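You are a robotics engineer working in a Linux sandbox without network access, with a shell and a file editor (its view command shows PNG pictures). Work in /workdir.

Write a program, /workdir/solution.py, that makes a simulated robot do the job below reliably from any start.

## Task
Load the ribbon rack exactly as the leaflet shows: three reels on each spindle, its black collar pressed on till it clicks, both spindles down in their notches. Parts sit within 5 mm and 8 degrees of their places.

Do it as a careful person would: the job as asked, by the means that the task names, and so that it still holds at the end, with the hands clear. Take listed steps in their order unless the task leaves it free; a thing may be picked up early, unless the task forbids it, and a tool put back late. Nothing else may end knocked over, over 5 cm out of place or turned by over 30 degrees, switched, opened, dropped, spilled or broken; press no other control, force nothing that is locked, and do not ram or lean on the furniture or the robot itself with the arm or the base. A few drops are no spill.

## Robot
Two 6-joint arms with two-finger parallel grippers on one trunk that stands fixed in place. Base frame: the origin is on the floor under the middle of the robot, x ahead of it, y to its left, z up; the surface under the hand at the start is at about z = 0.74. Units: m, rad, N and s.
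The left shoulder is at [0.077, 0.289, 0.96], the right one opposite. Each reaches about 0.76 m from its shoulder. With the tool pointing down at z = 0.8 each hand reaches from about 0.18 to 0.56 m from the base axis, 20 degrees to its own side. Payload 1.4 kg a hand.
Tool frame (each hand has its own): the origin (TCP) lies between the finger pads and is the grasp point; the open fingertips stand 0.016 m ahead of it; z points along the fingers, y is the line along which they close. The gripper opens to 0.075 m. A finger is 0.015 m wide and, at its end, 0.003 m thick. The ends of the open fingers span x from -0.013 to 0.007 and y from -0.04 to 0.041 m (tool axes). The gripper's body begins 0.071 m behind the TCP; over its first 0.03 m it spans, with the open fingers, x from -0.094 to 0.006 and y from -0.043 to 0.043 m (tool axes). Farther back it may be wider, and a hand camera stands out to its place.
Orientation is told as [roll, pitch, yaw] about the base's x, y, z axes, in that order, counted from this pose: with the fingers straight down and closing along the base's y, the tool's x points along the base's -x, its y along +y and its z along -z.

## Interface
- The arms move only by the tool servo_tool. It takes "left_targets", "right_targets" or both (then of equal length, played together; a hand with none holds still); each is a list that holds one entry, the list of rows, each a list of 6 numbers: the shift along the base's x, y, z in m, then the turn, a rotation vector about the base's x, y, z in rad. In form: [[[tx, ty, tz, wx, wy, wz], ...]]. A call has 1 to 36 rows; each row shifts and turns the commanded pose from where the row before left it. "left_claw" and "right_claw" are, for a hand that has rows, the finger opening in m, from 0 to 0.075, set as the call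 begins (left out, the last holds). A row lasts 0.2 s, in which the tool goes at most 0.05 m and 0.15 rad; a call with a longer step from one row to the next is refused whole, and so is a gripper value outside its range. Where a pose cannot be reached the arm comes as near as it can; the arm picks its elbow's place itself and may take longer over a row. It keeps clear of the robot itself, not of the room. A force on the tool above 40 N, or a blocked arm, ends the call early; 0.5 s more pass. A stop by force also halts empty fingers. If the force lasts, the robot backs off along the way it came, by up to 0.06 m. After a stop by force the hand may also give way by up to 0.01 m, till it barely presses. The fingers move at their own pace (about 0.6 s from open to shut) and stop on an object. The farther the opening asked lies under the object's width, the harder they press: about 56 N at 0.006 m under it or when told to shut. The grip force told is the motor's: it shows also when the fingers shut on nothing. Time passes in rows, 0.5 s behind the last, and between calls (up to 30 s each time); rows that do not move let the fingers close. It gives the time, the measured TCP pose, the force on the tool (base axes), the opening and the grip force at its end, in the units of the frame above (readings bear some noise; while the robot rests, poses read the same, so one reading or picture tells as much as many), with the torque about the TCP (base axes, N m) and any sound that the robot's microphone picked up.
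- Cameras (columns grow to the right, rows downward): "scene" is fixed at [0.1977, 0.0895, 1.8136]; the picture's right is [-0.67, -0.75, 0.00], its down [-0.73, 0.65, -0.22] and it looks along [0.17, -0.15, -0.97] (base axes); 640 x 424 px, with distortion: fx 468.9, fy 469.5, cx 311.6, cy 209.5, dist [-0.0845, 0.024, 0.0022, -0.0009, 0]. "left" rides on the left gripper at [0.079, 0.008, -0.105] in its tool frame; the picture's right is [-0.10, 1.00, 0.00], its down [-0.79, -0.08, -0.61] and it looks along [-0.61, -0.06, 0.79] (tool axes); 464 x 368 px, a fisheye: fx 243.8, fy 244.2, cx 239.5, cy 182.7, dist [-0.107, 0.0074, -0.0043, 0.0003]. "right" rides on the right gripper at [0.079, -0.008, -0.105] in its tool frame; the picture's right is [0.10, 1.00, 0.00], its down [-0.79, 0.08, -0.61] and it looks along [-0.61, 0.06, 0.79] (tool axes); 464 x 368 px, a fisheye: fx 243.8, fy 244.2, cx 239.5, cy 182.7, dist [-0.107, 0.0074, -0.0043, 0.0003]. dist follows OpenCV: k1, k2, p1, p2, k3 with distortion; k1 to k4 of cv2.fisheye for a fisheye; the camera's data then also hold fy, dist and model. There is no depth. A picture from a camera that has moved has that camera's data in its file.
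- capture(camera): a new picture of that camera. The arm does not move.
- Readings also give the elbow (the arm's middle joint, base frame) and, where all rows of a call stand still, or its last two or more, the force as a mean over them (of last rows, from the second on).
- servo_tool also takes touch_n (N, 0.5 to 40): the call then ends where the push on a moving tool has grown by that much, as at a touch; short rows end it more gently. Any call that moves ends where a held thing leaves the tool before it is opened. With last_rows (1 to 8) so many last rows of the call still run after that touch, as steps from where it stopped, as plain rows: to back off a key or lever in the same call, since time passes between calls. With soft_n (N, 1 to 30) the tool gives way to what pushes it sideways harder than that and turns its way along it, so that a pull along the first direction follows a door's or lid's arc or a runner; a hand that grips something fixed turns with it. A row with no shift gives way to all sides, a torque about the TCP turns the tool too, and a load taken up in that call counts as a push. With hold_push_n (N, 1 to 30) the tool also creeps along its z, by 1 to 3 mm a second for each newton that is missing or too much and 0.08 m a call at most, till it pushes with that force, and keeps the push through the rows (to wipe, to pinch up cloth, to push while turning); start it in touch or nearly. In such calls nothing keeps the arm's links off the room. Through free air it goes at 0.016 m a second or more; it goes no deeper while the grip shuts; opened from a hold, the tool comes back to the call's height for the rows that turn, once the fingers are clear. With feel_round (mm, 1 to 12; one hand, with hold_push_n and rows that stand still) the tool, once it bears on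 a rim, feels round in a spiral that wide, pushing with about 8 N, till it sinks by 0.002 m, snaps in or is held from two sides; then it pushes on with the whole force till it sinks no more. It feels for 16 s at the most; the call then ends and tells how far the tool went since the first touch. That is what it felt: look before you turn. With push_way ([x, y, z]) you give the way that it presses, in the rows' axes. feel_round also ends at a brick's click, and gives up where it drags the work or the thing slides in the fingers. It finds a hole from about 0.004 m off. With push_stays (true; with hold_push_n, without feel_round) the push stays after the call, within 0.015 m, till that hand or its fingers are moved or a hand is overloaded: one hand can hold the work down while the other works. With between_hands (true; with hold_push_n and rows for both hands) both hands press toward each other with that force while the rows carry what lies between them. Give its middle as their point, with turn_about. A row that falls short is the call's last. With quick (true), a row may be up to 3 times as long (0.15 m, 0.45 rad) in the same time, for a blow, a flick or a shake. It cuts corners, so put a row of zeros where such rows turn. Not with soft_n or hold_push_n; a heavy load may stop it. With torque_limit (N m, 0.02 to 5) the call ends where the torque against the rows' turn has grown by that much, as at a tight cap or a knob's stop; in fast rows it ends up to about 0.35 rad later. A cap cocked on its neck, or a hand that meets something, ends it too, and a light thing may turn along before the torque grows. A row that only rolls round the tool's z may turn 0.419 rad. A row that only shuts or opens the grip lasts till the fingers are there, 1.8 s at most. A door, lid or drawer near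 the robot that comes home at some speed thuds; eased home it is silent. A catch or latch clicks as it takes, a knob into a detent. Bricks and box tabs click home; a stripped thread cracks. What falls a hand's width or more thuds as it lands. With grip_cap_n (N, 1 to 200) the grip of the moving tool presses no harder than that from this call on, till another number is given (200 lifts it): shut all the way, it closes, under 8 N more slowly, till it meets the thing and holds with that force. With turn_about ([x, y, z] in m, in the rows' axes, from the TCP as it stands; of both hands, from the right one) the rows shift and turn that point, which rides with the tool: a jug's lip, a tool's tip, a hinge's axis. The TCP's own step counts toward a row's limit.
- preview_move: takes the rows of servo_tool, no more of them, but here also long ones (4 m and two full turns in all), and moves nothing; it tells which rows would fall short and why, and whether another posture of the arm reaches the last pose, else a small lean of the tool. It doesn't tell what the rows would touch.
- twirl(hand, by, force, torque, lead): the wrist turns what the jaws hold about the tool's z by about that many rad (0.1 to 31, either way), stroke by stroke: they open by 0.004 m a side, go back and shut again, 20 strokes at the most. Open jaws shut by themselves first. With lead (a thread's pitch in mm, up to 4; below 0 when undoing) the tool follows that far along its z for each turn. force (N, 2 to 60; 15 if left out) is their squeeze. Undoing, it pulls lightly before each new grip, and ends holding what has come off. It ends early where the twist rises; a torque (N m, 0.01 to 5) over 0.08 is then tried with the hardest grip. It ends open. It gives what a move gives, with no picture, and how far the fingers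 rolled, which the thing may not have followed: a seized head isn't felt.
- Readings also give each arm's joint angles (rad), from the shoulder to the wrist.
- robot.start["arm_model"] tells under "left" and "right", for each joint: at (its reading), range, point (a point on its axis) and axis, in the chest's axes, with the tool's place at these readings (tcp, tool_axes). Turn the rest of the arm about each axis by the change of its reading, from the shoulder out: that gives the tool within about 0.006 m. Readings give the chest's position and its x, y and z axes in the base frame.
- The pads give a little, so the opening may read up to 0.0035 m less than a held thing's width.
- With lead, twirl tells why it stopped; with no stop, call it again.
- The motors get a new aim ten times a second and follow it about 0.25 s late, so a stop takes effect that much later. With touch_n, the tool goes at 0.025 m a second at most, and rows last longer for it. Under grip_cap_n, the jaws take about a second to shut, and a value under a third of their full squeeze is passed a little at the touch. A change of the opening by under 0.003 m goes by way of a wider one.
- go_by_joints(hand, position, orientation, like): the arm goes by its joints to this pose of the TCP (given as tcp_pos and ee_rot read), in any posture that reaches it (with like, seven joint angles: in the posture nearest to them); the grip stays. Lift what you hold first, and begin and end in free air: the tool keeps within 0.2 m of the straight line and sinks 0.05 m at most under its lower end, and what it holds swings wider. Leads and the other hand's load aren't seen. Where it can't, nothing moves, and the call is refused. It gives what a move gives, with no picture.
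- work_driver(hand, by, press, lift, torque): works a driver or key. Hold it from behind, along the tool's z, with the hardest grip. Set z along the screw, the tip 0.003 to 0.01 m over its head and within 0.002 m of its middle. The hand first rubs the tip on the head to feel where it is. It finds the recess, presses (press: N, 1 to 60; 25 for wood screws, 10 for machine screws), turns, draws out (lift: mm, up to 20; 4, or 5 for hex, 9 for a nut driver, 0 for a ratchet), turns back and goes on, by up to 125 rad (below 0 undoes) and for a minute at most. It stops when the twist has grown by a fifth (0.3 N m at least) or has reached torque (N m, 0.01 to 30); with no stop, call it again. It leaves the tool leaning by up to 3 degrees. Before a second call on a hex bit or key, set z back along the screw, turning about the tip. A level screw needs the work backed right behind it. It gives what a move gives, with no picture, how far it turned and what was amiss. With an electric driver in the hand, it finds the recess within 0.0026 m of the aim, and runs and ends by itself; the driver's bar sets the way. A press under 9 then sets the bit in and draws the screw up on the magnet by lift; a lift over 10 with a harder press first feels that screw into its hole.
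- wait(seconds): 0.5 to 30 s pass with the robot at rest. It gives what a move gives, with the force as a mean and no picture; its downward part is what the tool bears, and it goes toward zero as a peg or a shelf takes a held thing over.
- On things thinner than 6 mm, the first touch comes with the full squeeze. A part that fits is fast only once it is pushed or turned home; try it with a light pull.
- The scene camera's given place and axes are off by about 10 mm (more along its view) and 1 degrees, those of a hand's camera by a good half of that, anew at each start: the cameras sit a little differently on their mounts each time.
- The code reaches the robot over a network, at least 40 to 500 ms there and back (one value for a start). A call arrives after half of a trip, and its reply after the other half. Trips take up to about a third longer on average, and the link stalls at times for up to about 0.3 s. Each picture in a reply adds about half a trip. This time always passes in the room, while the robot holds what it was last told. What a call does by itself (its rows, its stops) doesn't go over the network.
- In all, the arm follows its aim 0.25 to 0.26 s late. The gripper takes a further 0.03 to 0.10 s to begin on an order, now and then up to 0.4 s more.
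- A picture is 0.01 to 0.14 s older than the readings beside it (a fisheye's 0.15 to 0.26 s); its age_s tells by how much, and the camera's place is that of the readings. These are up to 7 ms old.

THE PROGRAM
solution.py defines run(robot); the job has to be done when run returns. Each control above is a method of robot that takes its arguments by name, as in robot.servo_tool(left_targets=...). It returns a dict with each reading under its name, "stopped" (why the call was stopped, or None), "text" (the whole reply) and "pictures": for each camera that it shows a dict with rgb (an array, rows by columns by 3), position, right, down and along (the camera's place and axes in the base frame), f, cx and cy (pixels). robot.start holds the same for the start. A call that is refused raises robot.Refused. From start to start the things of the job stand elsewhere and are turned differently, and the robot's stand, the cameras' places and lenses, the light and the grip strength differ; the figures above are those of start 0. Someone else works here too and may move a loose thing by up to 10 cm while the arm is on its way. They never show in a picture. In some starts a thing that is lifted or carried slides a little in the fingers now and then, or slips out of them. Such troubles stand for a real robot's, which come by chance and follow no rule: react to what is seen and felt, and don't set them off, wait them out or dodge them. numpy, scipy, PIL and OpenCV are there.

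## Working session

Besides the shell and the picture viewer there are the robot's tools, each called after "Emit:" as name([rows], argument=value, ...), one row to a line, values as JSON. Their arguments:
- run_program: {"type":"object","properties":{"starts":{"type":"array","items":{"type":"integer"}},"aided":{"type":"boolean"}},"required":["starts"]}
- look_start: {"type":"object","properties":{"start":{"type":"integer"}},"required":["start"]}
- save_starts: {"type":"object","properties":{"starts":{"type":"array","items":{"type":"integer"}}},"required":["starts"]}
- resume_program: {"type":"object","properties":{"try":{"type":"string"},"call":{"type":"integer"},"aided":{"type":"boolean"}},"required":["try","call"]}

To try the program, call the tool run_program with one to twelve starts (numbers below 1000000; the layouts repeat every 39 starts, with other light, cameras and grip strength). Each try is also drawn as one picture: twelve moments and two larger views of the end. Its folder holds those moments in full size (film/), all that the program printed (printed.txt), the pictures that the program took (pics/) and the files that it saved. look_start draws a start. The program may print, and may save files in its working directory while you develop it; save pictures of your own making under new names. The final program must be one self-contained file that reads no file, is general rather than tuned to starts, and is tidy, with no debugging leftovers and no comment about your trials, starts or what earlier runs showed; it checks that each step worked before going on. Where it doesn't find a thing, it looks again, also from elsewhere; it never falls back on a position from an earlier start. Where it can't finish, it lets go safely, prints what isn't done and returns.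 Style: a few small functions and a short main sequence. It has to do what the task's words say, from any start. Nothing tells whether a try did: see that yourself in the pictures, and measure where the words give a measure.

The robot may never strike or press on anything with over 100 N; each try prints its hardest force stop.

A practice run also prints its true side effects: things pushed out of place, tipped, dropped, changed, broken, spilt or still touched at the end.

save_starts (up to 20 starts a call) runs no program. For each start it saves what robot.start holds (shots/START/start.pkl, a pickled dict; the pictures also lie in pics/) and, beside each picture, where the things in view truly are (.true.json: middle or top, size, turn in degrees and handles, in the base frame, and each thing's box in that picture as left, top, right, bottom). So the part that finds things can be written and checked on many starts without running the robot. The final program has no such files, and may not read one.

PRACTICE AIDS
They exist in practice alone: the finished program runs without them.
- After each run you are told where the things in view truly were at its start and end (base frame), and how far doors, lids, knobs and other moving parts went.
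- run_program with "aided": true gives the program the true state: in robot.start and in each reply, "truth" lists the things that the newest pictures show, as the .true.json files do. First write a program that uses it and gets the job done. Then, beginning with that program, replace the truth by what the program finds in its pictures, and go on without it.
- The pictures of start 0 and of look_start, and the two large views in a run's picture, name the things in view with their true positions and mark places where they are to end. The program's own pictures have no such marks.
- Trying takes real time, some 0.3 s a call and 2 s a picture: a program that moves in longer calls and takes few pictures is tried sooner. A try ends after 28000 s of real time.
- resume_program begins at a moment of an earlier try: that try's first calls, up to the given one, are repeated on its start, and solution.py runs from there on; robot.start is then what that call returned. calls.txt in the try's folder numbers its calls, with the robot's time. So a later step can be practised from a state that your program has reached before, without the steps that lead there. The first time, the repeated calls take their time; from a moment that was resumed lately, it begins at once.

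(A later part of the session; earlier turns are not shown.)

```bash
cd /workdir && wc -l src/* && cat src/07*
```

```text
  125 src/01_geometry.py
  149 src/02_view.py
  136 src/03_board.py
   67 src/04_gripper.py
  107 src/05_parts.py
  139 src/06_find.py
  257 src/07_arm.py
  103 src/08_cell.py
  245 src/09_plan.py
  321 src/10_skills.py
 1649 total

# ---------------------------------------------------------------- the arms

DOWN = pose(turn=np.pi * Y)                      # the tool with its fingers straight down
TOOL_IN_WRIST = DOWN @ pose((0.044, 0, 0.1663))
JOINT_RANGE = np.array([(-2.58, 3.02), (-1.536, 2.059), (0.45, 3.054),
                        (-1.536, 1.536), (0.3, 2.84), (-2.059, 2.059)])
JOINT_STIFFNESS = np.array([80, 80, 80, 11, 11, 11])            # N m a radian
PLAY = 0.00175                                   # of the first joint's gear, either way
# What the robot keeps clear of, in its base frame: its pedestal, mast and shoulders.
BODY = [hull(mesh((-0.2, 0.168), (-0.45, 0.45), (0.79, 0.863))), cylinder(0.8, 1.4, 0.07),
        *(placed(pose((0.06, y, 0)), [cylinder(0.8, 1.06, 0.075)])[0] for y in (-0.3, 0.3))]
# How far a pose may be off its reading, by cause: each joint's offset, four joints' sag,
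# a shift of the whole arm, and a shift and turn within the hand.
ERROR_SPREAD = np.r_[[0.04] * 6, [0.05] * 4, [0.015] * 3, [0.002] * 3, [0.01] * 3]


def chain(side, joints):
    """For these joint angles: the tool's pose, and each joint's place and axis."""
    links = [((0.06, 0.3 * side, 0.96), -side * Z, 0), ((0.02, 0, 0), Y, 0),
             ((0, 0, 0.264), Y, 90), ((0.245, 0, 0.06), Y, 90),
             ((0, 0, -0.074), side * X, 90), ((0, 0, 0), side * Z, 0)]
    frame, places, axes = np.eye(4), [], []
    for k, (offset, axis, zero) in enumerate(links):
        frame = frame @ pose(offset, (joints[..., k, None] - zero * DEG) * axis)
        places.append(frame[..., :3, 3])
        axes.append(frame[..., :3, :3] @ axis)
    return frame @ TOOL_IN_WRIST, np.stack(places, -2), np.stack(axes, -2)


def joint_angles(side, tool):
    """The joint angles for a pose of the tool. Out of reach, the elbow comes out straight."""
    x, y, z = np.moveaxis((tool @ inverse(TOOL_IN_WRIST))[..., :3, 3] - (0.06, 0.3 * side, 0.96), -1, 0)
    heading = np.arctan2(y, x)
    local = pose(turn=-heading[..., None] * Z) @ tool
    pitch = np.arctan2(-local[..., 2, 2], local[..., 0, 2])
    out, up = np.hypot(x, y) - 0.02 - 0.074 * np.cos(pitch), z + 0.074 * np.sin(pitch)
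    upper, lower, span = 0.264, np.hypot(0.245, 0.06), np.hypot(out, up)

    def corner(a, b, opposite):
        return np.arccos(np.clip((a * a + b * b - opposite ** 2) / (2 * a * b), -1, 1))

    shoulder = np.arctan2(out, up) - corner(upper, span, lower)
    elbow = np.pi - corner(upper, lower, span) + np.arctan2(0.06, 0.245)
    local = pose(turn=(np.pi / 2 - pitch)[..., None] * Y) @ local
    return np.stack([-side * heading, shoulder, elbow, pitch + np.pi / 2 - shoulder - elbow,
                     np.pi / 2 + side * np.arcsin(np.clip(local[..., 1, 2], -1, 1)),
                     side * np.arctan2(-local[..., 0, 1], -local[..., 0, 0])], -1)


def leeway(joints):
    """How far the nearest joint is from the end of its range."""
    return np.minimum(joints - JOINT_RANGE[:, 0], JOINT_RANGE[:, 1] - joints).min(-1)


def error_effects(side, joints):
    """The step by which each cause of error moves the tool."""
    tool, places, axes = chain(side, joints)
    turns = np.concatenate([np.cross(axes, tool[..., None, :3, 3] - places), axes], -1)
    hand = apply(tool, (-0.04, 0, -0.11))[..., None, :]
    weights = np.concatenate([places[..., 2:5, :], hand], -2)
    loads = [(np.cross(Z, weights[..., k:, :] - places[..., k + 1, None, :])
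              * axes[..., k + 1, None, :]).sum((-1, -2)) for k in range(4)]
    own = tool[..., :3, :3].swapaxes(-1, -2)
    none = np.zeros_like(own)
    rigid = np.block([[none + np.eye(3), none], [own, none], [none, own]])
    return np.concatenate([turns, turns[..., 1:5, :] * np.stack(loads, -1)[..., None], rigid], -2)


class Arm:
    """One arm. It learns from its pictures how its true pose differs from its readings."""

    def __init__(self, cell, name):
        self.cell, self.name, self.side = cell, name, 1 if name == 'left' else -1
        self.mount = inverse(self.reading) @ View(cell.state['pictures'][name]).pose
        self.errors, self.lessons, self.portraits = np.zeros(len(ERROR_SPREAD)), [], []
        self.aim, self.opening = self.reading, WIDE_OPEN         # as commanded
        self.swing = joint_angles(self.side, self.reading)[0]    # the first joint, behind its gear
        self.held, self.hold = None, np.eye(4)                   # the part in the hand, its pose there
        self.goal, self.mishaps = self.joints, []
        self.shoulder = apply(inverse(cell.board), (0.06, 0.3 * self.side, MAT_OVER_FLOOR))
        self.rest = joint_angles(self.side, pose((0.265, 0.46 * self.side, 1.0)) @ DOWN)
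        self.other_arm = hull(mesh((0.1, 0.42), (-0.38 * self.side, -0.6 * self.side), (0.95, 1.3)))

    def sensor(self, name):
        return np.array(self.cell.state[f'{self.name}_{name}'])

    @property
    def reading(self):
        turn = Rotation.from_euler('xyz', self.sensor('ee_rot')).as_rotvec()
        return pose(self.sensor('tcp_pos'), turn) @ DOWN

    @property
    def joints(self):
        return np.r_[self.swing, joint_angles(self.side, self.reading)[1:]]

    @property
    def tool(self):
        return self.true_pose(self.joints)

    @property
    def lag(self):
        """How far the command is ahead of the tool."""
        return (self.aim - self.reading)[:3, 3] @ self.cell.board[:3, :3]

    def true_pose(self, joints):
        error = self.errors @ error_effects(self.side, joints)
        return inverse(self.cell.board) @ moved(chain(self.side, joints)[0], error)

    def solve(self, goals):
        """The joint readings at which the tool truly has these poses."""
        goals = self.cell.board @ goals
        joints = joint_angles(self.side, goals)
        for _ in range(3):
            joints = joint_angles(self.side, moved(goals, -self.errors @ error_effects(self.side, joints)))
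        return joints

    def learn(self, camera):
        """Take in where the camera truly is. The newest lesson counts most, stray ones least."""
        self.lessons.append((chain(self.side, self.joints)[0], self.cell.board @ camera))
        readings, cameras = np.array(self.lessons).swapaxes(0, 1)
        weights = np.repeat([1000., 250], 3) * np.r_[np.ones(len(readings) - 1), 10][:, None]
        errors = step_between(readings, cameras @ inverse(self.mount)) * weights
        effects = error_effects(self.side, joint_angles(self.side, readings)) * weights[:, None]
        effects = np.hstack(effects)
        trust = np.ones(len(readings))
        for _ in range(8):
            weighted = effects * np.repeat(trust, 6)
            self.errors = np.linalg.solve(weighted @ effects.T + np.diag(ERROR_SPREAD ** -2), weighted @ errors.ravel())
            trust[:-1] = (1 + (norm(errors - (self.errors @ effects).reshape(-1, 6))[:-1] / 4) ** 2) ** -1.5

    def interpret(self, picture):
        """The view in a picture of the hand's camera. Learns from it where the hand is."""
        if len(self.portraits) < 4 and self.sensor('opening') > WIDE_OPEN - 0.001:
            self.portraits.append(picture)
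            self.mount = true_mount(self.portraits, self.mount)
        view = View(picture)
        view.pose = self.mount
        mask_gripper(view, self.sensor('opening'))
        view.pose = self.tool @ self.mount
        if self.held:
            self.held.pose = self.tool @ self.hold
        if localise(view, self.cell.solids(fixed=False)):
            self.learn(view.pose)
        view.pose = self.tool @ self.mount
        return view

    def look(self):
        """Take a picture; a second one if the hand is far from where it was thought to be."""
        for _ in range(2):
            expected, known = self.tool[:3, 3], len(self.lessons)
            view = self.interpret(self.cell.robot.capture(camera=self.name)['pictures'][self.name])
            if norm(self.tool[:3, 3] - expected) < 0.008 + 0.012 * (known < 3):
                break
        if len(self.lessons) == known < 2:
            raise Setback(f'the {self.name} hand does not see the board')
        return view

    def gaps(self, joints, solids, opening, reach=0.02, loaded=False):
        """How far the arm, and with `loaded` its part, stays from the solids in each posture.

        Gaps wider than the reach are not told apart.
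        """
        balls = gripper_balls(opening)
        if loaded:
            balls = np.vstack([balls, self.held.balls(self.hold)])
        tools, places, _ = chain(self.side, joints)
        forearm, radii = np.linspace(places[:, 2], places[:, 3], 5, axis=1), np.r_[balls[:, 3], [0.045] * 5]
        true = np.hstack([apply(self.true_pose(joints), balls[:, :3]), apply(inverse(self.cell.board), forearm)])
        as_read = np.hstack([apply(tools, balls[:, :3]), forearm])
        room = distances(as_read, BODY + [self.other_arm], distances(true, solids, radii + reach))
        return (room - radii).min(1)

    def unease(self, joints):
        """The cost of postures that are stretched out, or like one in which something went wrong."""
        return 2 * np.maximum((1.15 - joints[:, 2]) / 0.4, 0) ** 2 \
            + sum(1.2 * np.exp(-(norm(joints - mishap) / 0.35) ** 2) for mishap in self.mishaps)

    def take_up_play(self, poses, play):
        for turn in joint_angles(self.side, poses)[:, 0]:
            self.swing = np.clip(self.swing, turn - play, turn + play)

    def command(self, aims, **options):
        """Lead the commanded pose through these poses, one a row."""
        for first in range(0, len(aims), 36):
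            batch = np.array([self.aim, *aims[first:first + 36]])
            options[f'{self.name}_targets'] = [step_between(batch[:-1], batch[1:]).tolist()]
            state = self.cell.state = self.cell.robot.servo_tool(**options)
            self.cell.clicks += any(word in str(state.get('heard')) for word in ('click', 'snap'))
            self.take_up_play(batch[1:], 10 * PLAY)
            self.take_up_play(self.reading[None], PLAY)
            self.aim = self.reading if state['stopped'] else batch[-1]
            if state['stopped']:
                raise Setback(f"the {self.name} arm was stopped: {state['stopped']}")

    def claw(self, opening):
        """The option that sets the fingers, if they are not yet set so."""
        change, self.opening = opening != self.opening, opening
        return {f'{self.name}_claw': opening} if change else {}

    def grip(self, opening, force=200):
        self.command([self.aim], grip_cap_n=force, **self.claw(opening))

    def advance(self, step, pace, pause=0):
        count = 2 + int(max(norm(step[:3]) / pace, norm(step[3:]) / 0.08) - 0.5)
        self.command(moved(self.aim, np.outer(np.minimum(np.arange(1, count + pause + 1) / count, 1), step)))

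    def glide(self, tool, pause=0):
        """Go straight to a pose near by."""
        joints = self.solve(tool)
        if leeway(joints) < 0:
            raise Setback(f'the {self.name} arm does not reach')
        self.advance(step_between(self.aim, chain(self.side, joints)[0]), 0.02, pause)

    def nudge(self, *shifts):
        """Lead the command, and so the tool, through these shifts, whatever it trails by."""
        way = subdivided(np.array([np.zeros(3), *shifts]), 0.008)[1:]
        self.command(pose(way @ self.cell.board[:3, :3].T) @ self.aim)

    def bear_down(self, force):
        """Push down this much harder, bending the soft joints so that the tool keeps its place."""
        bend = -force * error_effects(self.side, self.joints)[:6, 2] / JOINT_STIFFNESS
        self.advance(step_between(self.aim, chain(self.side, joint_angles(self.side, self.aim) + bend)[0]), 0.004)

    def clearest_way(self, goal, opening):
        """Of several ways to these joint angles, the one high over the table and clear of things."""
        ends, solids = np.array([self.joints, goal]), self.cell.solids(without=[self.held]) + GROUND
        tools = self.true_pose(ends)
        inward = unit((self.shoulder - tools[:, :3, 3]) * [1, 1, 0])
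        options = []
        for height, back in [(0, 0), *mesh([0.17, 0.22, 0.27], [-0.06, 0, 0.06, 0.12])]:
            raised = pose(np.maximum(height - tools[:, 2:3, 3], 0) * Z + back * inward) @ tools
            corners = np.clip(self.solve(raised), *(JOINT_RANGE + [0.05, -0.05]).T)
            way = subdivided(np.array([ends[0], *corners, ends[1]]), 0.05)
            gaps, places = self.gaps(way, solids, opening, 0.06, bool(self.held)), self.true_pose(way)[:, :3, 3]
            low = np.maximum(0.16 + (self.held.height / 2 if self.held else 0) - places[1:, 2], 0)
            risk = (np.maximum(1 - gaps / 0.03, 0) ** 3).sum() + 60 * low @ norm(np.diff(places[:, :2], axis=0))
            if gaps.min() > min(0.002, *gaps[[0, -1]] - 0.002):
                options.append((risk + 0.012 * len(way), way, gaps))
        if not options:
            raise Setback(f'the {self.name} arm has no clear way')
        return min(options, key=lambda option: option[0])[1:]

    def travel(self, goal, opening=None):
        """Go to these joint angles, slowly where it is tight, and come to rest there."""
        self.goal, opening = goal, opening or self.opening
        way, gaps = self.clearest_way(goal, opening or self.sensor('opening'))
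        poses = chain(self.side, way)[0]
        steps, pace = step_between(poses[:-1], poses[1:]), np.clip(0.7 * gaps[1:], 0.015, 0.04)
        rows = norm(steps[:, :3]) / pace, norm(steps[:, 3:]) / pace / 3, abs(np.diff(way.T[:3])).max(0) / 0.09
        clock = np.cumsum(np.r_[0, np.max(rows, 0)])
        ticks = np.r_[np.linspace(0, clock[-1] - 0.2, 2 + int(clock[-1]))[1:], [clock[-1]] * 3]
        way = np.array([np.interp(ticks, clock, joint) for joint in way.T]).T
        self.command(chain(self.side, way)[0], **self.claw(opening))
        if (abs(self.lag - 0.007 * Z) > (0.008, 0.008, 0.016)).any() or abs(self.joints - goal).max() > 0.08:
            self.aim = self.reading
            raise Setback(f'the {self.name} arm fell short')
```

```bash
cd /workdir && sed -n 1,560p src/10*
```

```text
# ---------------------------------------------------------------- handling parts

STEERING = np.array([0.7, 0.7, 1])               # the share of an error that one nudge takes out


def is_held(arm):
    return -0.4 < arm.sensor('opening') / style_of(arm.held).width - 1 < 0.3


def check_hold(arm):
    if not is_held(arm):
        raise Setback(f'the {arm.held.name} part is not in the fingers')


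def aim_at(cell, move):
    """Look at the part from close by. Gives the tool's pose for gripping it."""
    arm, part, expected = move.arm, move.part, move.part.middle(move.part.pose)
    cell.confirm([arm.look()], part)
    tool = part.pose @ move.grip
    if norm(part.middle(part.pose) - expected) > 0.007 or np.isinf(stance_costs(arm, part, tool, 0)):
        raise Setback(f'the {part.name} part lies otherwise than planned')
    return tool


def take(cell, move):
    """Grip the part and lift it clear."""
    arm, part, style = move.arm, move.part, style_of(move.part)
    cell.clicks = 0
    cell.use(arm)
    arm.travel(arm.solve(standoff(part.pose @ move.grip, 0.055)), style.opening)
    arm.glide(standoff(aim_at(cell, move), 0.025), pause=2)
    goal = aim_at(cell, move)[:3, 3]
    for _ in range(4):
        if norm(goal - arm.tool[:3, 3]) > 0.0018 and arm.lag[2] > -0.012:
            arm.nudge(goal - arm.tool[:3, 3])
    if norm(goal - arm.tool[:3, 3]) > 0.005:
        raise Setback(f'the hand does not get round the {part.name} part')
    arm.grip(0, style.force)
    arm.held, arm.hold, part.guesses = part, inverse(arm.tool) @ part.pose, [part.pose]
    arm.hold[1, 3] -= part.middle(arm.hold)[1]
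    if abs(arm.sensor('opening') - style.width) > 0.004:
        let_go(arm)
        raise Setback(f'the fingers have missed the {part.name} part')
    arm.glide(pose(style.rise * Z) @ arm.tool if style.rise else standoff(arm.tool, 0.045))
    check_hold(arm)


def measure_hold(cell, arm, view):
    """See how the part sits in the fingers, where it may have slid. Tells whether that worked."""
    def measure(hold, shift, tilt):
        with supposing(view, usable=view.with_fingers if part.footing or part.load else view.usable):
            return part.measure([view], solids, tool @ hold, (shift, 0.0007, shift), (0.015, tilt, 0.015), tool, (6, 3, 2, 2))

    part, tool, middle = arm.held, arm.tool, pose(arm.held.middle(arm.hold))
    solids = cell.solids(without=[part])
    frame, share = measure(arm.hold, 0.0015, 0.03)
    if share < (0.6 if part.kind == 'spindle' else 0.7):
        fits = [(share, frame, share)]
        for slide in mesh([-0.005, 0, 0.005], [0], [-0.005, 0, 0.005], [0], [-0.4, -0.15, 0, 0.15, 0.4], [0]):
            frame, share = measure(moved(middle, slide) @ inverse(middle) @ arm.hold, 0.004, 0.1)
            fits.append((share - 0.05 - 0.3 * angle(frame[:3, 2], fits[0][1][:3, 2]), frame, share))
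        _, frame, share = max(fits, key=itemgetter(0))
    if share > 0.4:
        part.pose, arm.hold = frame, inverse(tool) @ frame
    return share > 0.4


def sight(cell, arm, berth):
    """Look at the part in the hand and at its host. Gives the pose at rest to aim for."""
    part, host, view = arm.held, berth.host, arm.look()
    seen = measure_hold(cell, arm, view)
    tool = pose(berth.drop * Z) @ berth.rest @ inverse(arm.hold)
    if berth.rims and not (seen and np.isfinite(stance_costs(arm, part, tool, 0, host))):
        raise Setback(f'the {part.name} part sits askew in the fingers')
    if host:
        frame, share = host.measure([view], cell.solids(without=[host]), host.pose, 0.0007, 0.01, reaches=(4, 2))
        if share > 0.3:
            return pose((apply(frame, 0.11 * Z) - berth.rest[:3, 3]) * [1, 1, 0]) @ berth.rest
    return berth.rest


def way_to(arm, rest, height=0):
    """The shift that takes the part's foot, or if it lies its middle, to this height over its rest."""
    point = arm.held.height / 2 * Z * (1 - rest[2, 2])
    return apply(rest, point) + height * Z - apply(arm.tool @ arm.hold, point)


def sink(arm, rest, height):
    """Lower the part to this height in steps. Tells whether nothing held it up."""
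    for level in subdivided(np.array([-way_to(arm, rest)[2:], [height]]), 0.021)[1:, 0]:
        for _ in range(3):
            arm.nudge(way_to(arm, rest, level) * STEERING)
            check_hold(arm)
            if way_to(arm, rest, level)[2] > -0.004:
                break
            if arm.lag[2] < -0.009:
                return False
    return True


def pass_rim(arm, rest, rim):
    """Line the part up just over a height at which it may catch, and go on down. Tells whether it passed."""
    for _ in range(4):
        way = way_to(arm, rest, rim + 0.003) * STEERING
        if norm(way[:2]) > 0.0007:
            arm.nudge(way * [1, 1, way[2] < 0])
    way = way_to(arm, rest, rim - 0.01) * STEERING - max(arm.lag[2], 0) * Z
    arm.nudge(way * [1, 1, 0], way * [1, 1, 0.5], way)
    check_hold(arm)
    return way_to(arm, rest, rim)[2] > 0.0035


def lift(arm, height):
    """Raise the tool by about this much, whatever it bears on."""
    goal = arm.tool[2, 3] + height
    arm.nudge((height + 0.004 - min(arm.lag[2], 0)) * Z)
    arm.nudge(max(goal - arm.tool[2, 3], 0) * Z)


def lower(cell, arm, berth):
    """Bring the part down into the berth. Where it catches: lift it, look again and try a little aside."""
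    for peck in range(15):
        aside = pose(turn=2.4 * peck * Z)[:3, 0] * 0.0004 * peck ** 0.5
        rest = pose(aside) @ sight(cell, arm, berth)
        height = -way_to(arm, rest)[2]
        if peck == 0:
            arm.glide(pose((height - 0.01) * Z) @ rest @ inverse(arm.hold))
        elif angle(arm.held.pose[:3, 2], rest[:3, 2]) > 2.5 * DEG:
            arm.glide(pose(height * Z) @ rest @ inverse(arm.hold))
        rims = [rim for rim in berth.rims if rim < height]
        if all(sink(arm, rest, rim + 0.004) and pass_rim(arm, rest, rim) for rim in rims) and sink(arm, rest, berth.drop):
            return
        if not berth.rims:
            break
        lift(arm, 0.012)
    raise Setback(f'the {arm.held.name} part does not go down')


def press_home(cell, arm, berth):
    """Bear down on the collar, harder and harder, till it clicks."""
    for force in (6, 4, 4, 4, 4):
        if not cell.clicks:
            arm.bear_down(force)
    if not cell.clicks and way_to(arm, berth.rest)[2] < -0.001:
        raise Setback('the collar does not click')
    cell.clicks = 1


def hover(arm, berth):
    """Carry the part in the hand over the berth. Gives the berth, turned as suits the arm."""
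    costs = leaving_costs(arm, arm.held, YAWS @ inverse(arm.hold), berth)
    if not np.isfinite(costs.min()):
        raise Setback(f'the {arm.held.name} part cannot be left there as it is held')
    berth = berth._replace(rest=berth.rest @ YAWS[costs.argmin()])
    arm.held.guesses.insert(0, berth.rest)
    arm.travel(arm.solve(pose(hover_height(berth) * Z) @ berth.rest @ inverse(arm.hold)))
    check_hold(arm)
    return berth


def put(cell, arm, berth):
    """Carry the part in the hand to the berth, leave it there and see how it lies."""
    part, berth = arm.held, hover(arm, berth)
    lower(cell, arm, berth)
    if berth.host and part.kind == 'collar':
        press_home(cell, arm, berth)
    let_go(arm)
    part.pose = berth.rest
    views = [arm.look()]
    found, share = locate(views, part, berth.rest, cell.solids(without=[part]))
    if share < 0.42 or not lies_in(part, found, berth):
        views += cell.inspect(part.middle(berth.rest) * [1, 1, 0])
    cell.confirm(views, part)


def lies_in(part, frame, berth):
    off = part.middle(inverse(berth.rest) @ frame) - part.height / 2 * Z
    return max(norm(off[:2]), abs(off[2])) < 0.005 and angle(frame[:3, 2], berth.rest[:3, 2]) < 6 * DEG


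def let_go(arm):
    """Take the load off the hand, open it and draw it back."""
    opening, arm.held = style_of(arm.held).opening, None
    arm.glide(arm.tool)
    arm.grip(opening)
    arm.glide(standoff(arm.tool, 0.055), pause=1)


def set_aside(cell, arm):
    """Put the part in the hand down where there is room, letting go as low as the hand gets."""
    measure_hold(cell, arm, arm.look())
    spots = list(free_spots(cell, arm.held, in_hand=True))
    for drop in (0, 0.005, 0.012, 0.025):
        for spot in (spot._replace(drop=drop) for spot in spots):
            if np.isfinite(leaving_costs(arm, arm.held, YAWS @ inverse(arm.hold), spot)).any():
                return put(cell, arm, spot)
    raise Setback(f'there is no place for the {arm.held.name} part')


def tow(cell, arm, berth):
    """Hook a part by its bore with the pin of the spindle in the hand, and draw it near."""
    berth, part = hover(arm, berth), berth.towed
    for height in (0.02, 0.008):
        view = arm.look()
        measure_hold(cell, arm, view)
        frame, share = part.measure([view], cell.solids(without=[part]), part.pose, 0.006, 0.04)
        if share < 0.3:
            part.pose, part.guesses = None, [part.pose]
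            raise Setback(f'the {part.name} part is not where it was')
        hook = pose(apply(frame, part.height * Z) - 0.003 * unit(berth.track[0]) - berth.rest[:3, 3]) @ berth.rest
        sink(arm, hook, height)
    for _ in range(3):
        arm.nudge(way_to(arm, hook, -0.005) * STEERING)
    for shift in berth.track:
        arm.nudge(way_to(arm, pose(shift) @ hook) * STEERING * [1, 1, 0])
    lift(arm, 0.04)
    part.pose = resting(part.pose[:3, 3] + berth.track[-1], part.footing)
    set_aside(cell, arm)
    cell.confirm(cell.inspect(part.pose[:3, 3]) or [view], part)


def recover(cell):
    """After a setback: lift the hand clear, and set aside what it still holds."""
    arm = cell.busy
    arm.mishaps.append(arm.goal)
    part = arm.held
    if part and not is_held(arm):
        part.pose = part = arm.held = None
    if part and part.kind == 'collar' and cell.clicks:
        return let_go(arm)
    rise = 0.15 - part.balls(arm.tool @ arm.hold)[:, 2].min() if part else 0.09 - arm.tool[2, 3]
    if rise > 0:
        lift(arm, rise)
    if part:
        set_aside(cell, arm)


def is_home(cell, part, berth):
    """Whether the part lies in the berth; a collar also has to have clicked."""
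    return lies_in(part, part.pose, berth) and (part.kind != 'collar' or cell.clicks > 0)


def persist(cell, parts, choose_move):
    """Make the moves that are called for till there are none, getting over setbacks on the way."""
    troubled = False
    for _ in range(14):
        try:
            if troubled:
                recover(cell)
            troubled = False
            for part in parts:
                if part.pose is None:
                    cell.seek(part)
            move = choose_move()
            if move is None:
                return
            take(cell, move)
            (tow if move.berth.towed else put)(cell, move.arm, move.berth)
        except (Setback, cell.robot.Refused) as trouble:
            print(f'Setback: {trouble}.')
            troubled = True
    raise Setback('too many setbacks')


def bring(cell, part, berth):
    persist(cell, [*cell.loose, part], lambda: None if is_home(cell, part, berth) else next_move(cell, part, berth))


# ---------------------------------------------------------------- the job

def nearest(cell, name, socket):
    return min((part for part in cell.loose if part.name == name), key=lambda part: norm(part.pose[:3, 3] - socket))


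def fill_and_lay(cell, names, notch):
    """Stand a spindle in a socket, thread its reels, press its collar on and lay it in the rack."""
    socket = min(SOCKETS, key=lambda socket: socket_cost(cell, socket, notch))
    persist(cell, cell.loose, lambda: towing_move(cell) or clearing_move(cell, socket, notch))
    spindle = nearest(cell, 'spindle', socket)
    bring(cell, spindle, socket_berth(socket))
    cell.loose.remove(spindle)
    cell.spindles.append(spindle)
    for name in names:
        part = nearest(cell, name, socket)
        bring(cell, part, spindle_berth(socket, spindle, part))
        cell.loose.remove(part)
        spindle.load.append(part)
    bring(cell, spindle, notch_berth(notch))


def check_rack(cell):
    """Look at the loaded rack afresh, and put back a spindle that has left its notches."""
    for spindle, notch in zip(cell.spindles, NOTCHES):
        spindle.pose, spindle.guesses = None, [spindle.pose]
        bring(cell, spindle, notch_berth(notch))


def withdraw(cell):
    """Empty the hands, on the mat if they hold something, and take them away."""
    for _ in range(3):
        try:
            if cell.busy:
                recover(cell)
            return cell.use(None)
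        except (Setback, cell.robot.Refused) as trouble:
            print(f'Setback: {trouble}.')


def run(robot):
    cell, undone = Cell(robot), ['the front spindle', 'the back spindle', 'the check of the rack']
    try:
        cell.survey()
        for names, notch in zip(RECIPE, NOTCHES):
            fill_and_lay(cell, names, notch)
            undone.pop(0)
        check_rack(cell)
    except (Setback, robot.Refused) as trouble:
        print(f"Giving up: {trouble}. Not done: {', '.join(undone)}.")
    withdraw(cell)
```

```bash
cd /workdir && cat src/06* src/08* 
```

```text
# ---------------------------------------------------------------- finding things

CELL = 0.004
AREA = np.arange(-0.26, 0.33, CELL), np.arange(-0.54, 0.54, CELL)


@lru_cache(8)
def tints(view):
    """The picture in the terms of TINTS."""
    spots = GRID_MARKS[::9, 0] + (0.006, 0.006, 0)
    pixels = view.project(spots[view.sees(spots, RACK)])
    mat = sample(view.logs, pixels)[np.argsort(sample(view.blueness, pixels))[len(pixels) // 4:]]
    return (view.logs - np.median(mat, 0)) @ np.float32([[1, 0, 1 / 3], [-1, -1, 1 / 3], [0, 1, 1 / 3]])


def likeness(tint, name):
    return np.exp(-0.5 * (((tint - TINTS[name]) / (0.12, 0.12, 0.4)) ** 2).sum(-1))


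def resting(places, radius):
    """How a disc lies at these places: flat, or aslant from the board's edge to the table."""
    beyond = (places - np.clip(places, -BOARD, BOARD)) * [1, 1, 0]
    out = norm(beyond)[..., None]
    tilt = np.arcsin(np.minimum(-TABLE / (radius + out + 1e-9), 0.6)) * (out > 0) * (out < radius)
    level = np.where(out < radius, -out * np.tan(tilt), TABLE * (out > 0))
    return pose(places * [1, 1, 0] + level * Z, np.cross(Z, unit(beyond)) * tilt)


def presence(views, part, frames):
    """How much the pictures look as if the part had each of these poses, from 0 to 1."""
    if part.load:
        return np.mean([presence(views, reel, place @ pose(-reel.height / 2 * Z)) for reel, place in part.pieces(frames)[1:4]], 0)
    inner, outer = np.concatenate([
        [ring(8) * reach + height * Z for reach in (0.6 * radius, radius + 0.006)]
        for low, high, radius in SHAPES[part.kind]
        for height in np.linspace(high, low, 1 + int((high - low) / 0.025), endpoint=False)], 1)
    scores = np.zeros((len(views), len(frames)))
    for score, view in zip(scores, views):
        near = view.sees(part.middle(frames))
        pixels = [view.project(apply(frames[near], points)) for points in (inner, outer)]
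        inside, outside = (sample(tints(view), at) for at in pixels)
        seen = sample(view.usable, pixels[0]) * sample(view.usable, pixels[1]) > 0.99
        score[near] = (seen * likeness(inside, part.name) * np.minimum(norm(inside - outside) / 0.3, 1)).mean(1)
    return np.maximum(np.sort(scores, 0)[-2:].mean(0), 0.7 * scores.max(0))


def likely_places(views, part, taken, count):
    """The places where a patch of the part's colour stands out most."""
    places = resting(mesh(*AREA, [0]), 0)[:, :3, 3]
    size, level = {'reel': (0.014, 0.022), 'collar': (0.008, 0.008), 'spindle': (0.005, 0.025)}[part.kind]
    score, weight, points = 0, 20, places.reshape(len(AREA[0]), -1, 3) + level * Z
    for view in views:
        pixels = view.project(points)
        usable, nearness = sample(view.usable, pixels), norm(points - view.eye) ** -4
        patch = likeness(sample(tints(view), pixels), part.name) * usable
        narrow, wide = (cv2.GaussianBlur(patch, (0, 0), k * size / CELL) for k in (1, 2.5))
        score, weight = score + np.maximum(narrow - wide, 0) * nearness, weight + usable * nearness
    score = score / weight
    peaks = np.flatnonzero((score == cv2.dilate(score, np.ones((5, 5)))) & (score > 0.01))
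    peaks = peaks[distances(places[peaks] + 0.01 * Z, taken) > 0]
    return places[peaks[np.argsort(-score.flat[peaks])[:count]]]


def locate(views, part, guess, solids, shift=0.005):
    """Fit a part that no hand holds, rather to a pose in which it rests than to any other.

    Gives the pose and the share of its edges that fit.
    """
    level = (shift, shift, 0.0006), (0.01, 0.01, 0.1)
    frame, share = part.measure(views, solids, guess, *level)
    fits = [(share, frame, share)]
    if frame[2, 3] < 0.012 and frame[2, 2] > 0.7:
        rests = resting(frame[:3, 3] + np.vstack([np.zeros(3), 0.003 * ring(4)]), part.footing)
        kinds = 2 * (rests[:, 2, 2] < 0.999) + (rests[:, 2, 3] <= TABLE)
        for rest in rests[np.unique(kinds, return_index=True)[1]]:
            rest = pose(rest[:3, 3] - frame[:3, 3]) @ pointed(frame, rest[:3, 2])
            rest, share = part.measure(views, solids, rest, *level)
            fits.append((share + 0.04, rest, share))
    frame, share = part.measure(views, solids, max(fits, key=itemgetter(0))[1], 0.004, 0.1)
    return max(fits + [(share - 0.12, frame, share)], key=itemgetter(0))[1:]


def best_match(views, part, groups, solids):
    """Of these groups of guesses, the pose that the pictures bear out best, or None."""
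    def has_room(frames):
        beside = part.middle(frames)[..., None, :] + 0.5 * part.footing * apply(frames * [1, 1, 1, 0], ring(3))
        return distances(beside, solids).min(-1) > (0.002 if part.footing else 0.012)

    guesses = []
    for frames in groups:
        scores = presence(views, part, frames) * has_room(frames)
        guesses.append((scores.max(), frames[scores.argmax()]))
    best, found = 0.27, None
    for score, frame in sorted(guesses, key=itemgetter(0), reverse=True)[:6]:
        if score > 0.12 and best < 0.45:
            middle = part.middle(frame)
            near = [view for view in views if view.sees(middle[None], solids)[0]]
            near = sorted(near, key=lambda view: norm(view.eye - middle))[:3]
            frame = part.measure(near, solids, frame, (0.006, 0.006, 0.002), 0.04, reaches=(14, 8))[0]
            frame, share = locate(near, part, frame, solids)
            score = share * presence(views, part, frame[None])[0] ** 0.5
            if score > best and has_room(frame):
                best, found = score, frame
    return found


def find_part(views, part, solids):
    """Look for a part in the pictures, upright or on its side, apart from the solids. Gives its pose or None.

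    Of a disc on its rim, the face toward the robot counts as the top.
    """
    places = likely_places(views, (part.load or [part])[0], solids, 12 if part.kind == 'spindle' else 8)
    places = np.vstack([places, SOCKETS]) if part.kind == 'spindle' else places
    nearby = mesh(*[np.linspace(-1, 1, 11) * (0.025 if part.kind == 'reel' else 0.015)] * 2, [0])
    found = best_match(views, part, resting(places[:, None] + nearby, part.footing), solids)
    if found is None:
        turns = pose(turn=np.arange(90, 270 if part.footing else 450, 5)[:, None, None] * DEG * Z)
        shifts = pose(mesh(np.arange(0.007 - part.height, 0, 0.012), [-0.005, 0, 0.005], [0]))
        lying = (turns @ shifts @ part.on_its_side()).reshape(-1, 4, 4)
        found = best_match(views, part, resting(places, 0)[:, None] @ lying, solids)
    return found


LEAFLET = np.array([0.134, 0.21, 0.265])         # its top corner, from the middle of its foot


def leaflet_solid(frame, margin):
    corners = np.array([(0, 1, 0), (1, 1, 1), (2, 1, 0)]) * LEAFLET + (-margin, margin, 0)
    return placed(frame, [hull(np.vstack([corners, corners * [1, -1, 1]]))])


def find_leaflet(views):
    """The pose of the leaflet that stands behind the board."""
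    slope, foot = LEAFLET * [1, 0, 1], np.outer(np.linspace(-0.2, 0.2, 17), Y)
    sides = np.array([side * Y for side in (-1, 1) for _ in range(8)])
    edges = sides * LEAFLET + np.outer(np.tile(np.linspace(0.05, 0.6, 8), 2), slope)
    probes = np.vstack([foot + 0.04 * slope, edges - 0.012 * sides]), np.vstack([foot - 0.01 * X, edges + 0.012 * sides])
    return search(views, probes, TABLE, (0.22, 0, 0), (0.08, 0.2, 0.35), 15)

# ---------------------------------------------------------------- the table as a whole

RECIPE = ('red', 'white', 'green', 'collar'), ('blue', 'yellow', 'pink', 'collar')   # front, back
OUTLOOKS = np.array([(x, side * y, 0) for side in (1, -1)
                     for x, y in ((-0.09, 0.29), (0.13, 0.29), (0.13, 0.09), (-0.09, 0.09))])
YAWS = pose(turn=np.arange(0, 360, 7.5)[:, None] * DEG * Z)


class Cell:
    """The robot and what it knows of the table."""

    def __init__(self, robot):
        self.robot, self.state, self.clicks = robot, robot.start, 0
        pictures = robot.start['pictures']
        self.board = find_board([View(picture) for picture in pictures.values()])
        self.furniture = RACK + placed(inverse(self.board) @ pose(-0.018 * X), BODY[:1])
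        self.loose = [Part(name) for names in RECIPE for name in ('spindle', *names)]
        self.spindles = []                       # those in a socket or in the rack
        self.arms, self.busy = [Arm(self, 'left'), Arm(self, 'right')], None
        views = [arm.interpret(pictures[arm.name]) for arm in self.arms]
        overview = View(pictures['scene'])
        overview.pose = inverse(self.board) @ overview.pose
        if localise(overview, []):
            views.append(overview)
        self.furniture += leaflet_solid(find_leaflet(views), 0.006)

    def solids(self, without=(), fixed=True):
        parts = [part for part in self.loose + self.spindles if part.pose is not None and part not in without]
        return self.furniture * fixed + [solid for part in parts for solid in part.solids(part.pose)]

    def use(self, arm):
        """Make room for this arm: the other one goes to rest."""
        for other in self.arms:
            if other is not arm and abs(other.joints - other.rest).max() > 0.15:
                self.busy = other
                other.travel(other.rest)
        self.busy = arm

    def inspect(self, place):
        """Views of this place from above: one, or none if no hand gets there."""
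        leans = mesh(np.array([-15, 0, 15, 30, 45]) * DEG)
        sights = pose(turn=-leans * Y) @ DOWN @ pose(-0.2 / np.cos(leans) * Z)
        tools = (pose(place) @ YAWS[::2, None] @ sights).reshape(-1, 4, 4)
        for arm in sorted(self.arms, key=lambda arm: norm(arm.shoulder - place)):
            joints = arm.solve(tools)
            clear = (leeway(joints) > 0.15) & (arm.gaps(joints, self.solids(), WIDE_OPEN, 0.04) > 0.03)
            costs = abs(joints[:, 5]) + 0.5 * abs(joints[:, 4] - np.pi / 2) + 3 * tools[:, 2, 2] + 0.3 * arm.unease(joints)
            if clear.any():
                try:
                    self.use(arm)
                    arm.travel(joints[clear][costs[clear].argmin()], WIDE_OPEN)
                    return [arm.look()]
                except Setback:
                    arm.mishaps.append(arm.goal)
        return []

    def survey(self):
        """Look the whole table over and note where the loose parts are."""
        views = [view for place in OUTLOOKS for view in self.inspect(place)]
        for part in sorted(self.loose, key=lambda part: ('reel', 'spindle', 'collar').index(part.kind)):
            part.pose = find_part(views, part, self.solids())
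            if part.pose is None:
                part.guesses = list(pose(likely_places(views, part, self.solids(), 1)))

    def recognise(self, views, part):
        """The part's pose in these views: where it is expected, or else anywhere."""
        solids = self.solids(without=[part])
        found = best_match(views, part, np.array(part.guesses)[:, None], solids) if part.guesses else None
        return find_part(views, part, solids) if found is None else found

    def seek(self, part):
        """Look for a part that has gone astray, from one place after another."""
        last = [part.middle(guess) * [1, 1, 0] for guess in part.guesses[:1]]
        around = mesh([-0.13, 0.02, 0.19], np.linspace(-0.38, 0.38, 5), [0]) + np.random.uniform(-0.03, 0.03, 3) * [1, 1, 0]
        views = []
        for place in last + sorted(around, key=lambda place: norm(place - (last or OUTLOOKS)[0])):
            views += self.inspect(place)
            part.pose = self.recognise(views[-3:], part) if views else None
            if part.pose is not None:
                return
        raise Setback(f'the {part.name} part is nowhere to be seen')

    def confirm(self, views, part):
        """Measure the part anew in close views, and note what else has moved in them."""
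        expected = part.pose
        part.pose, share = locate(views, part, expected, self.solids(without=[part]))
        if share < 0.42:
            part.guesses.insert(0, expected)
            part.pose = self.recognise(views, part)
            raise Setback(f'the {part.name} part is not where it was')
        for other in self.loose:
            if other is not part and other.pose is not None and self.has_moved(views[0], other):
                raise Setback(f'the {other.name} part has moved')

    def has_moved(self, view, part):
        """Whether a part near by is gone from its place in the view. If so, it is to be sought."""
        solids = self.solids(without=[part])
        if norm(part.middle(part.pose) - view.eye) < 0.2 and view.sees(part.balls(part.pose)[:, :3], solids).mean() > 0.6 \
                and presence([view], part, part.pose[None])[0] < 0.05 \
                and part.measure([view], solids, part.pose, 0.004, 0.05)[1] < 0.25:
            part.pose, part.guesses = None, [part.pose]
        return part.pose is None
```

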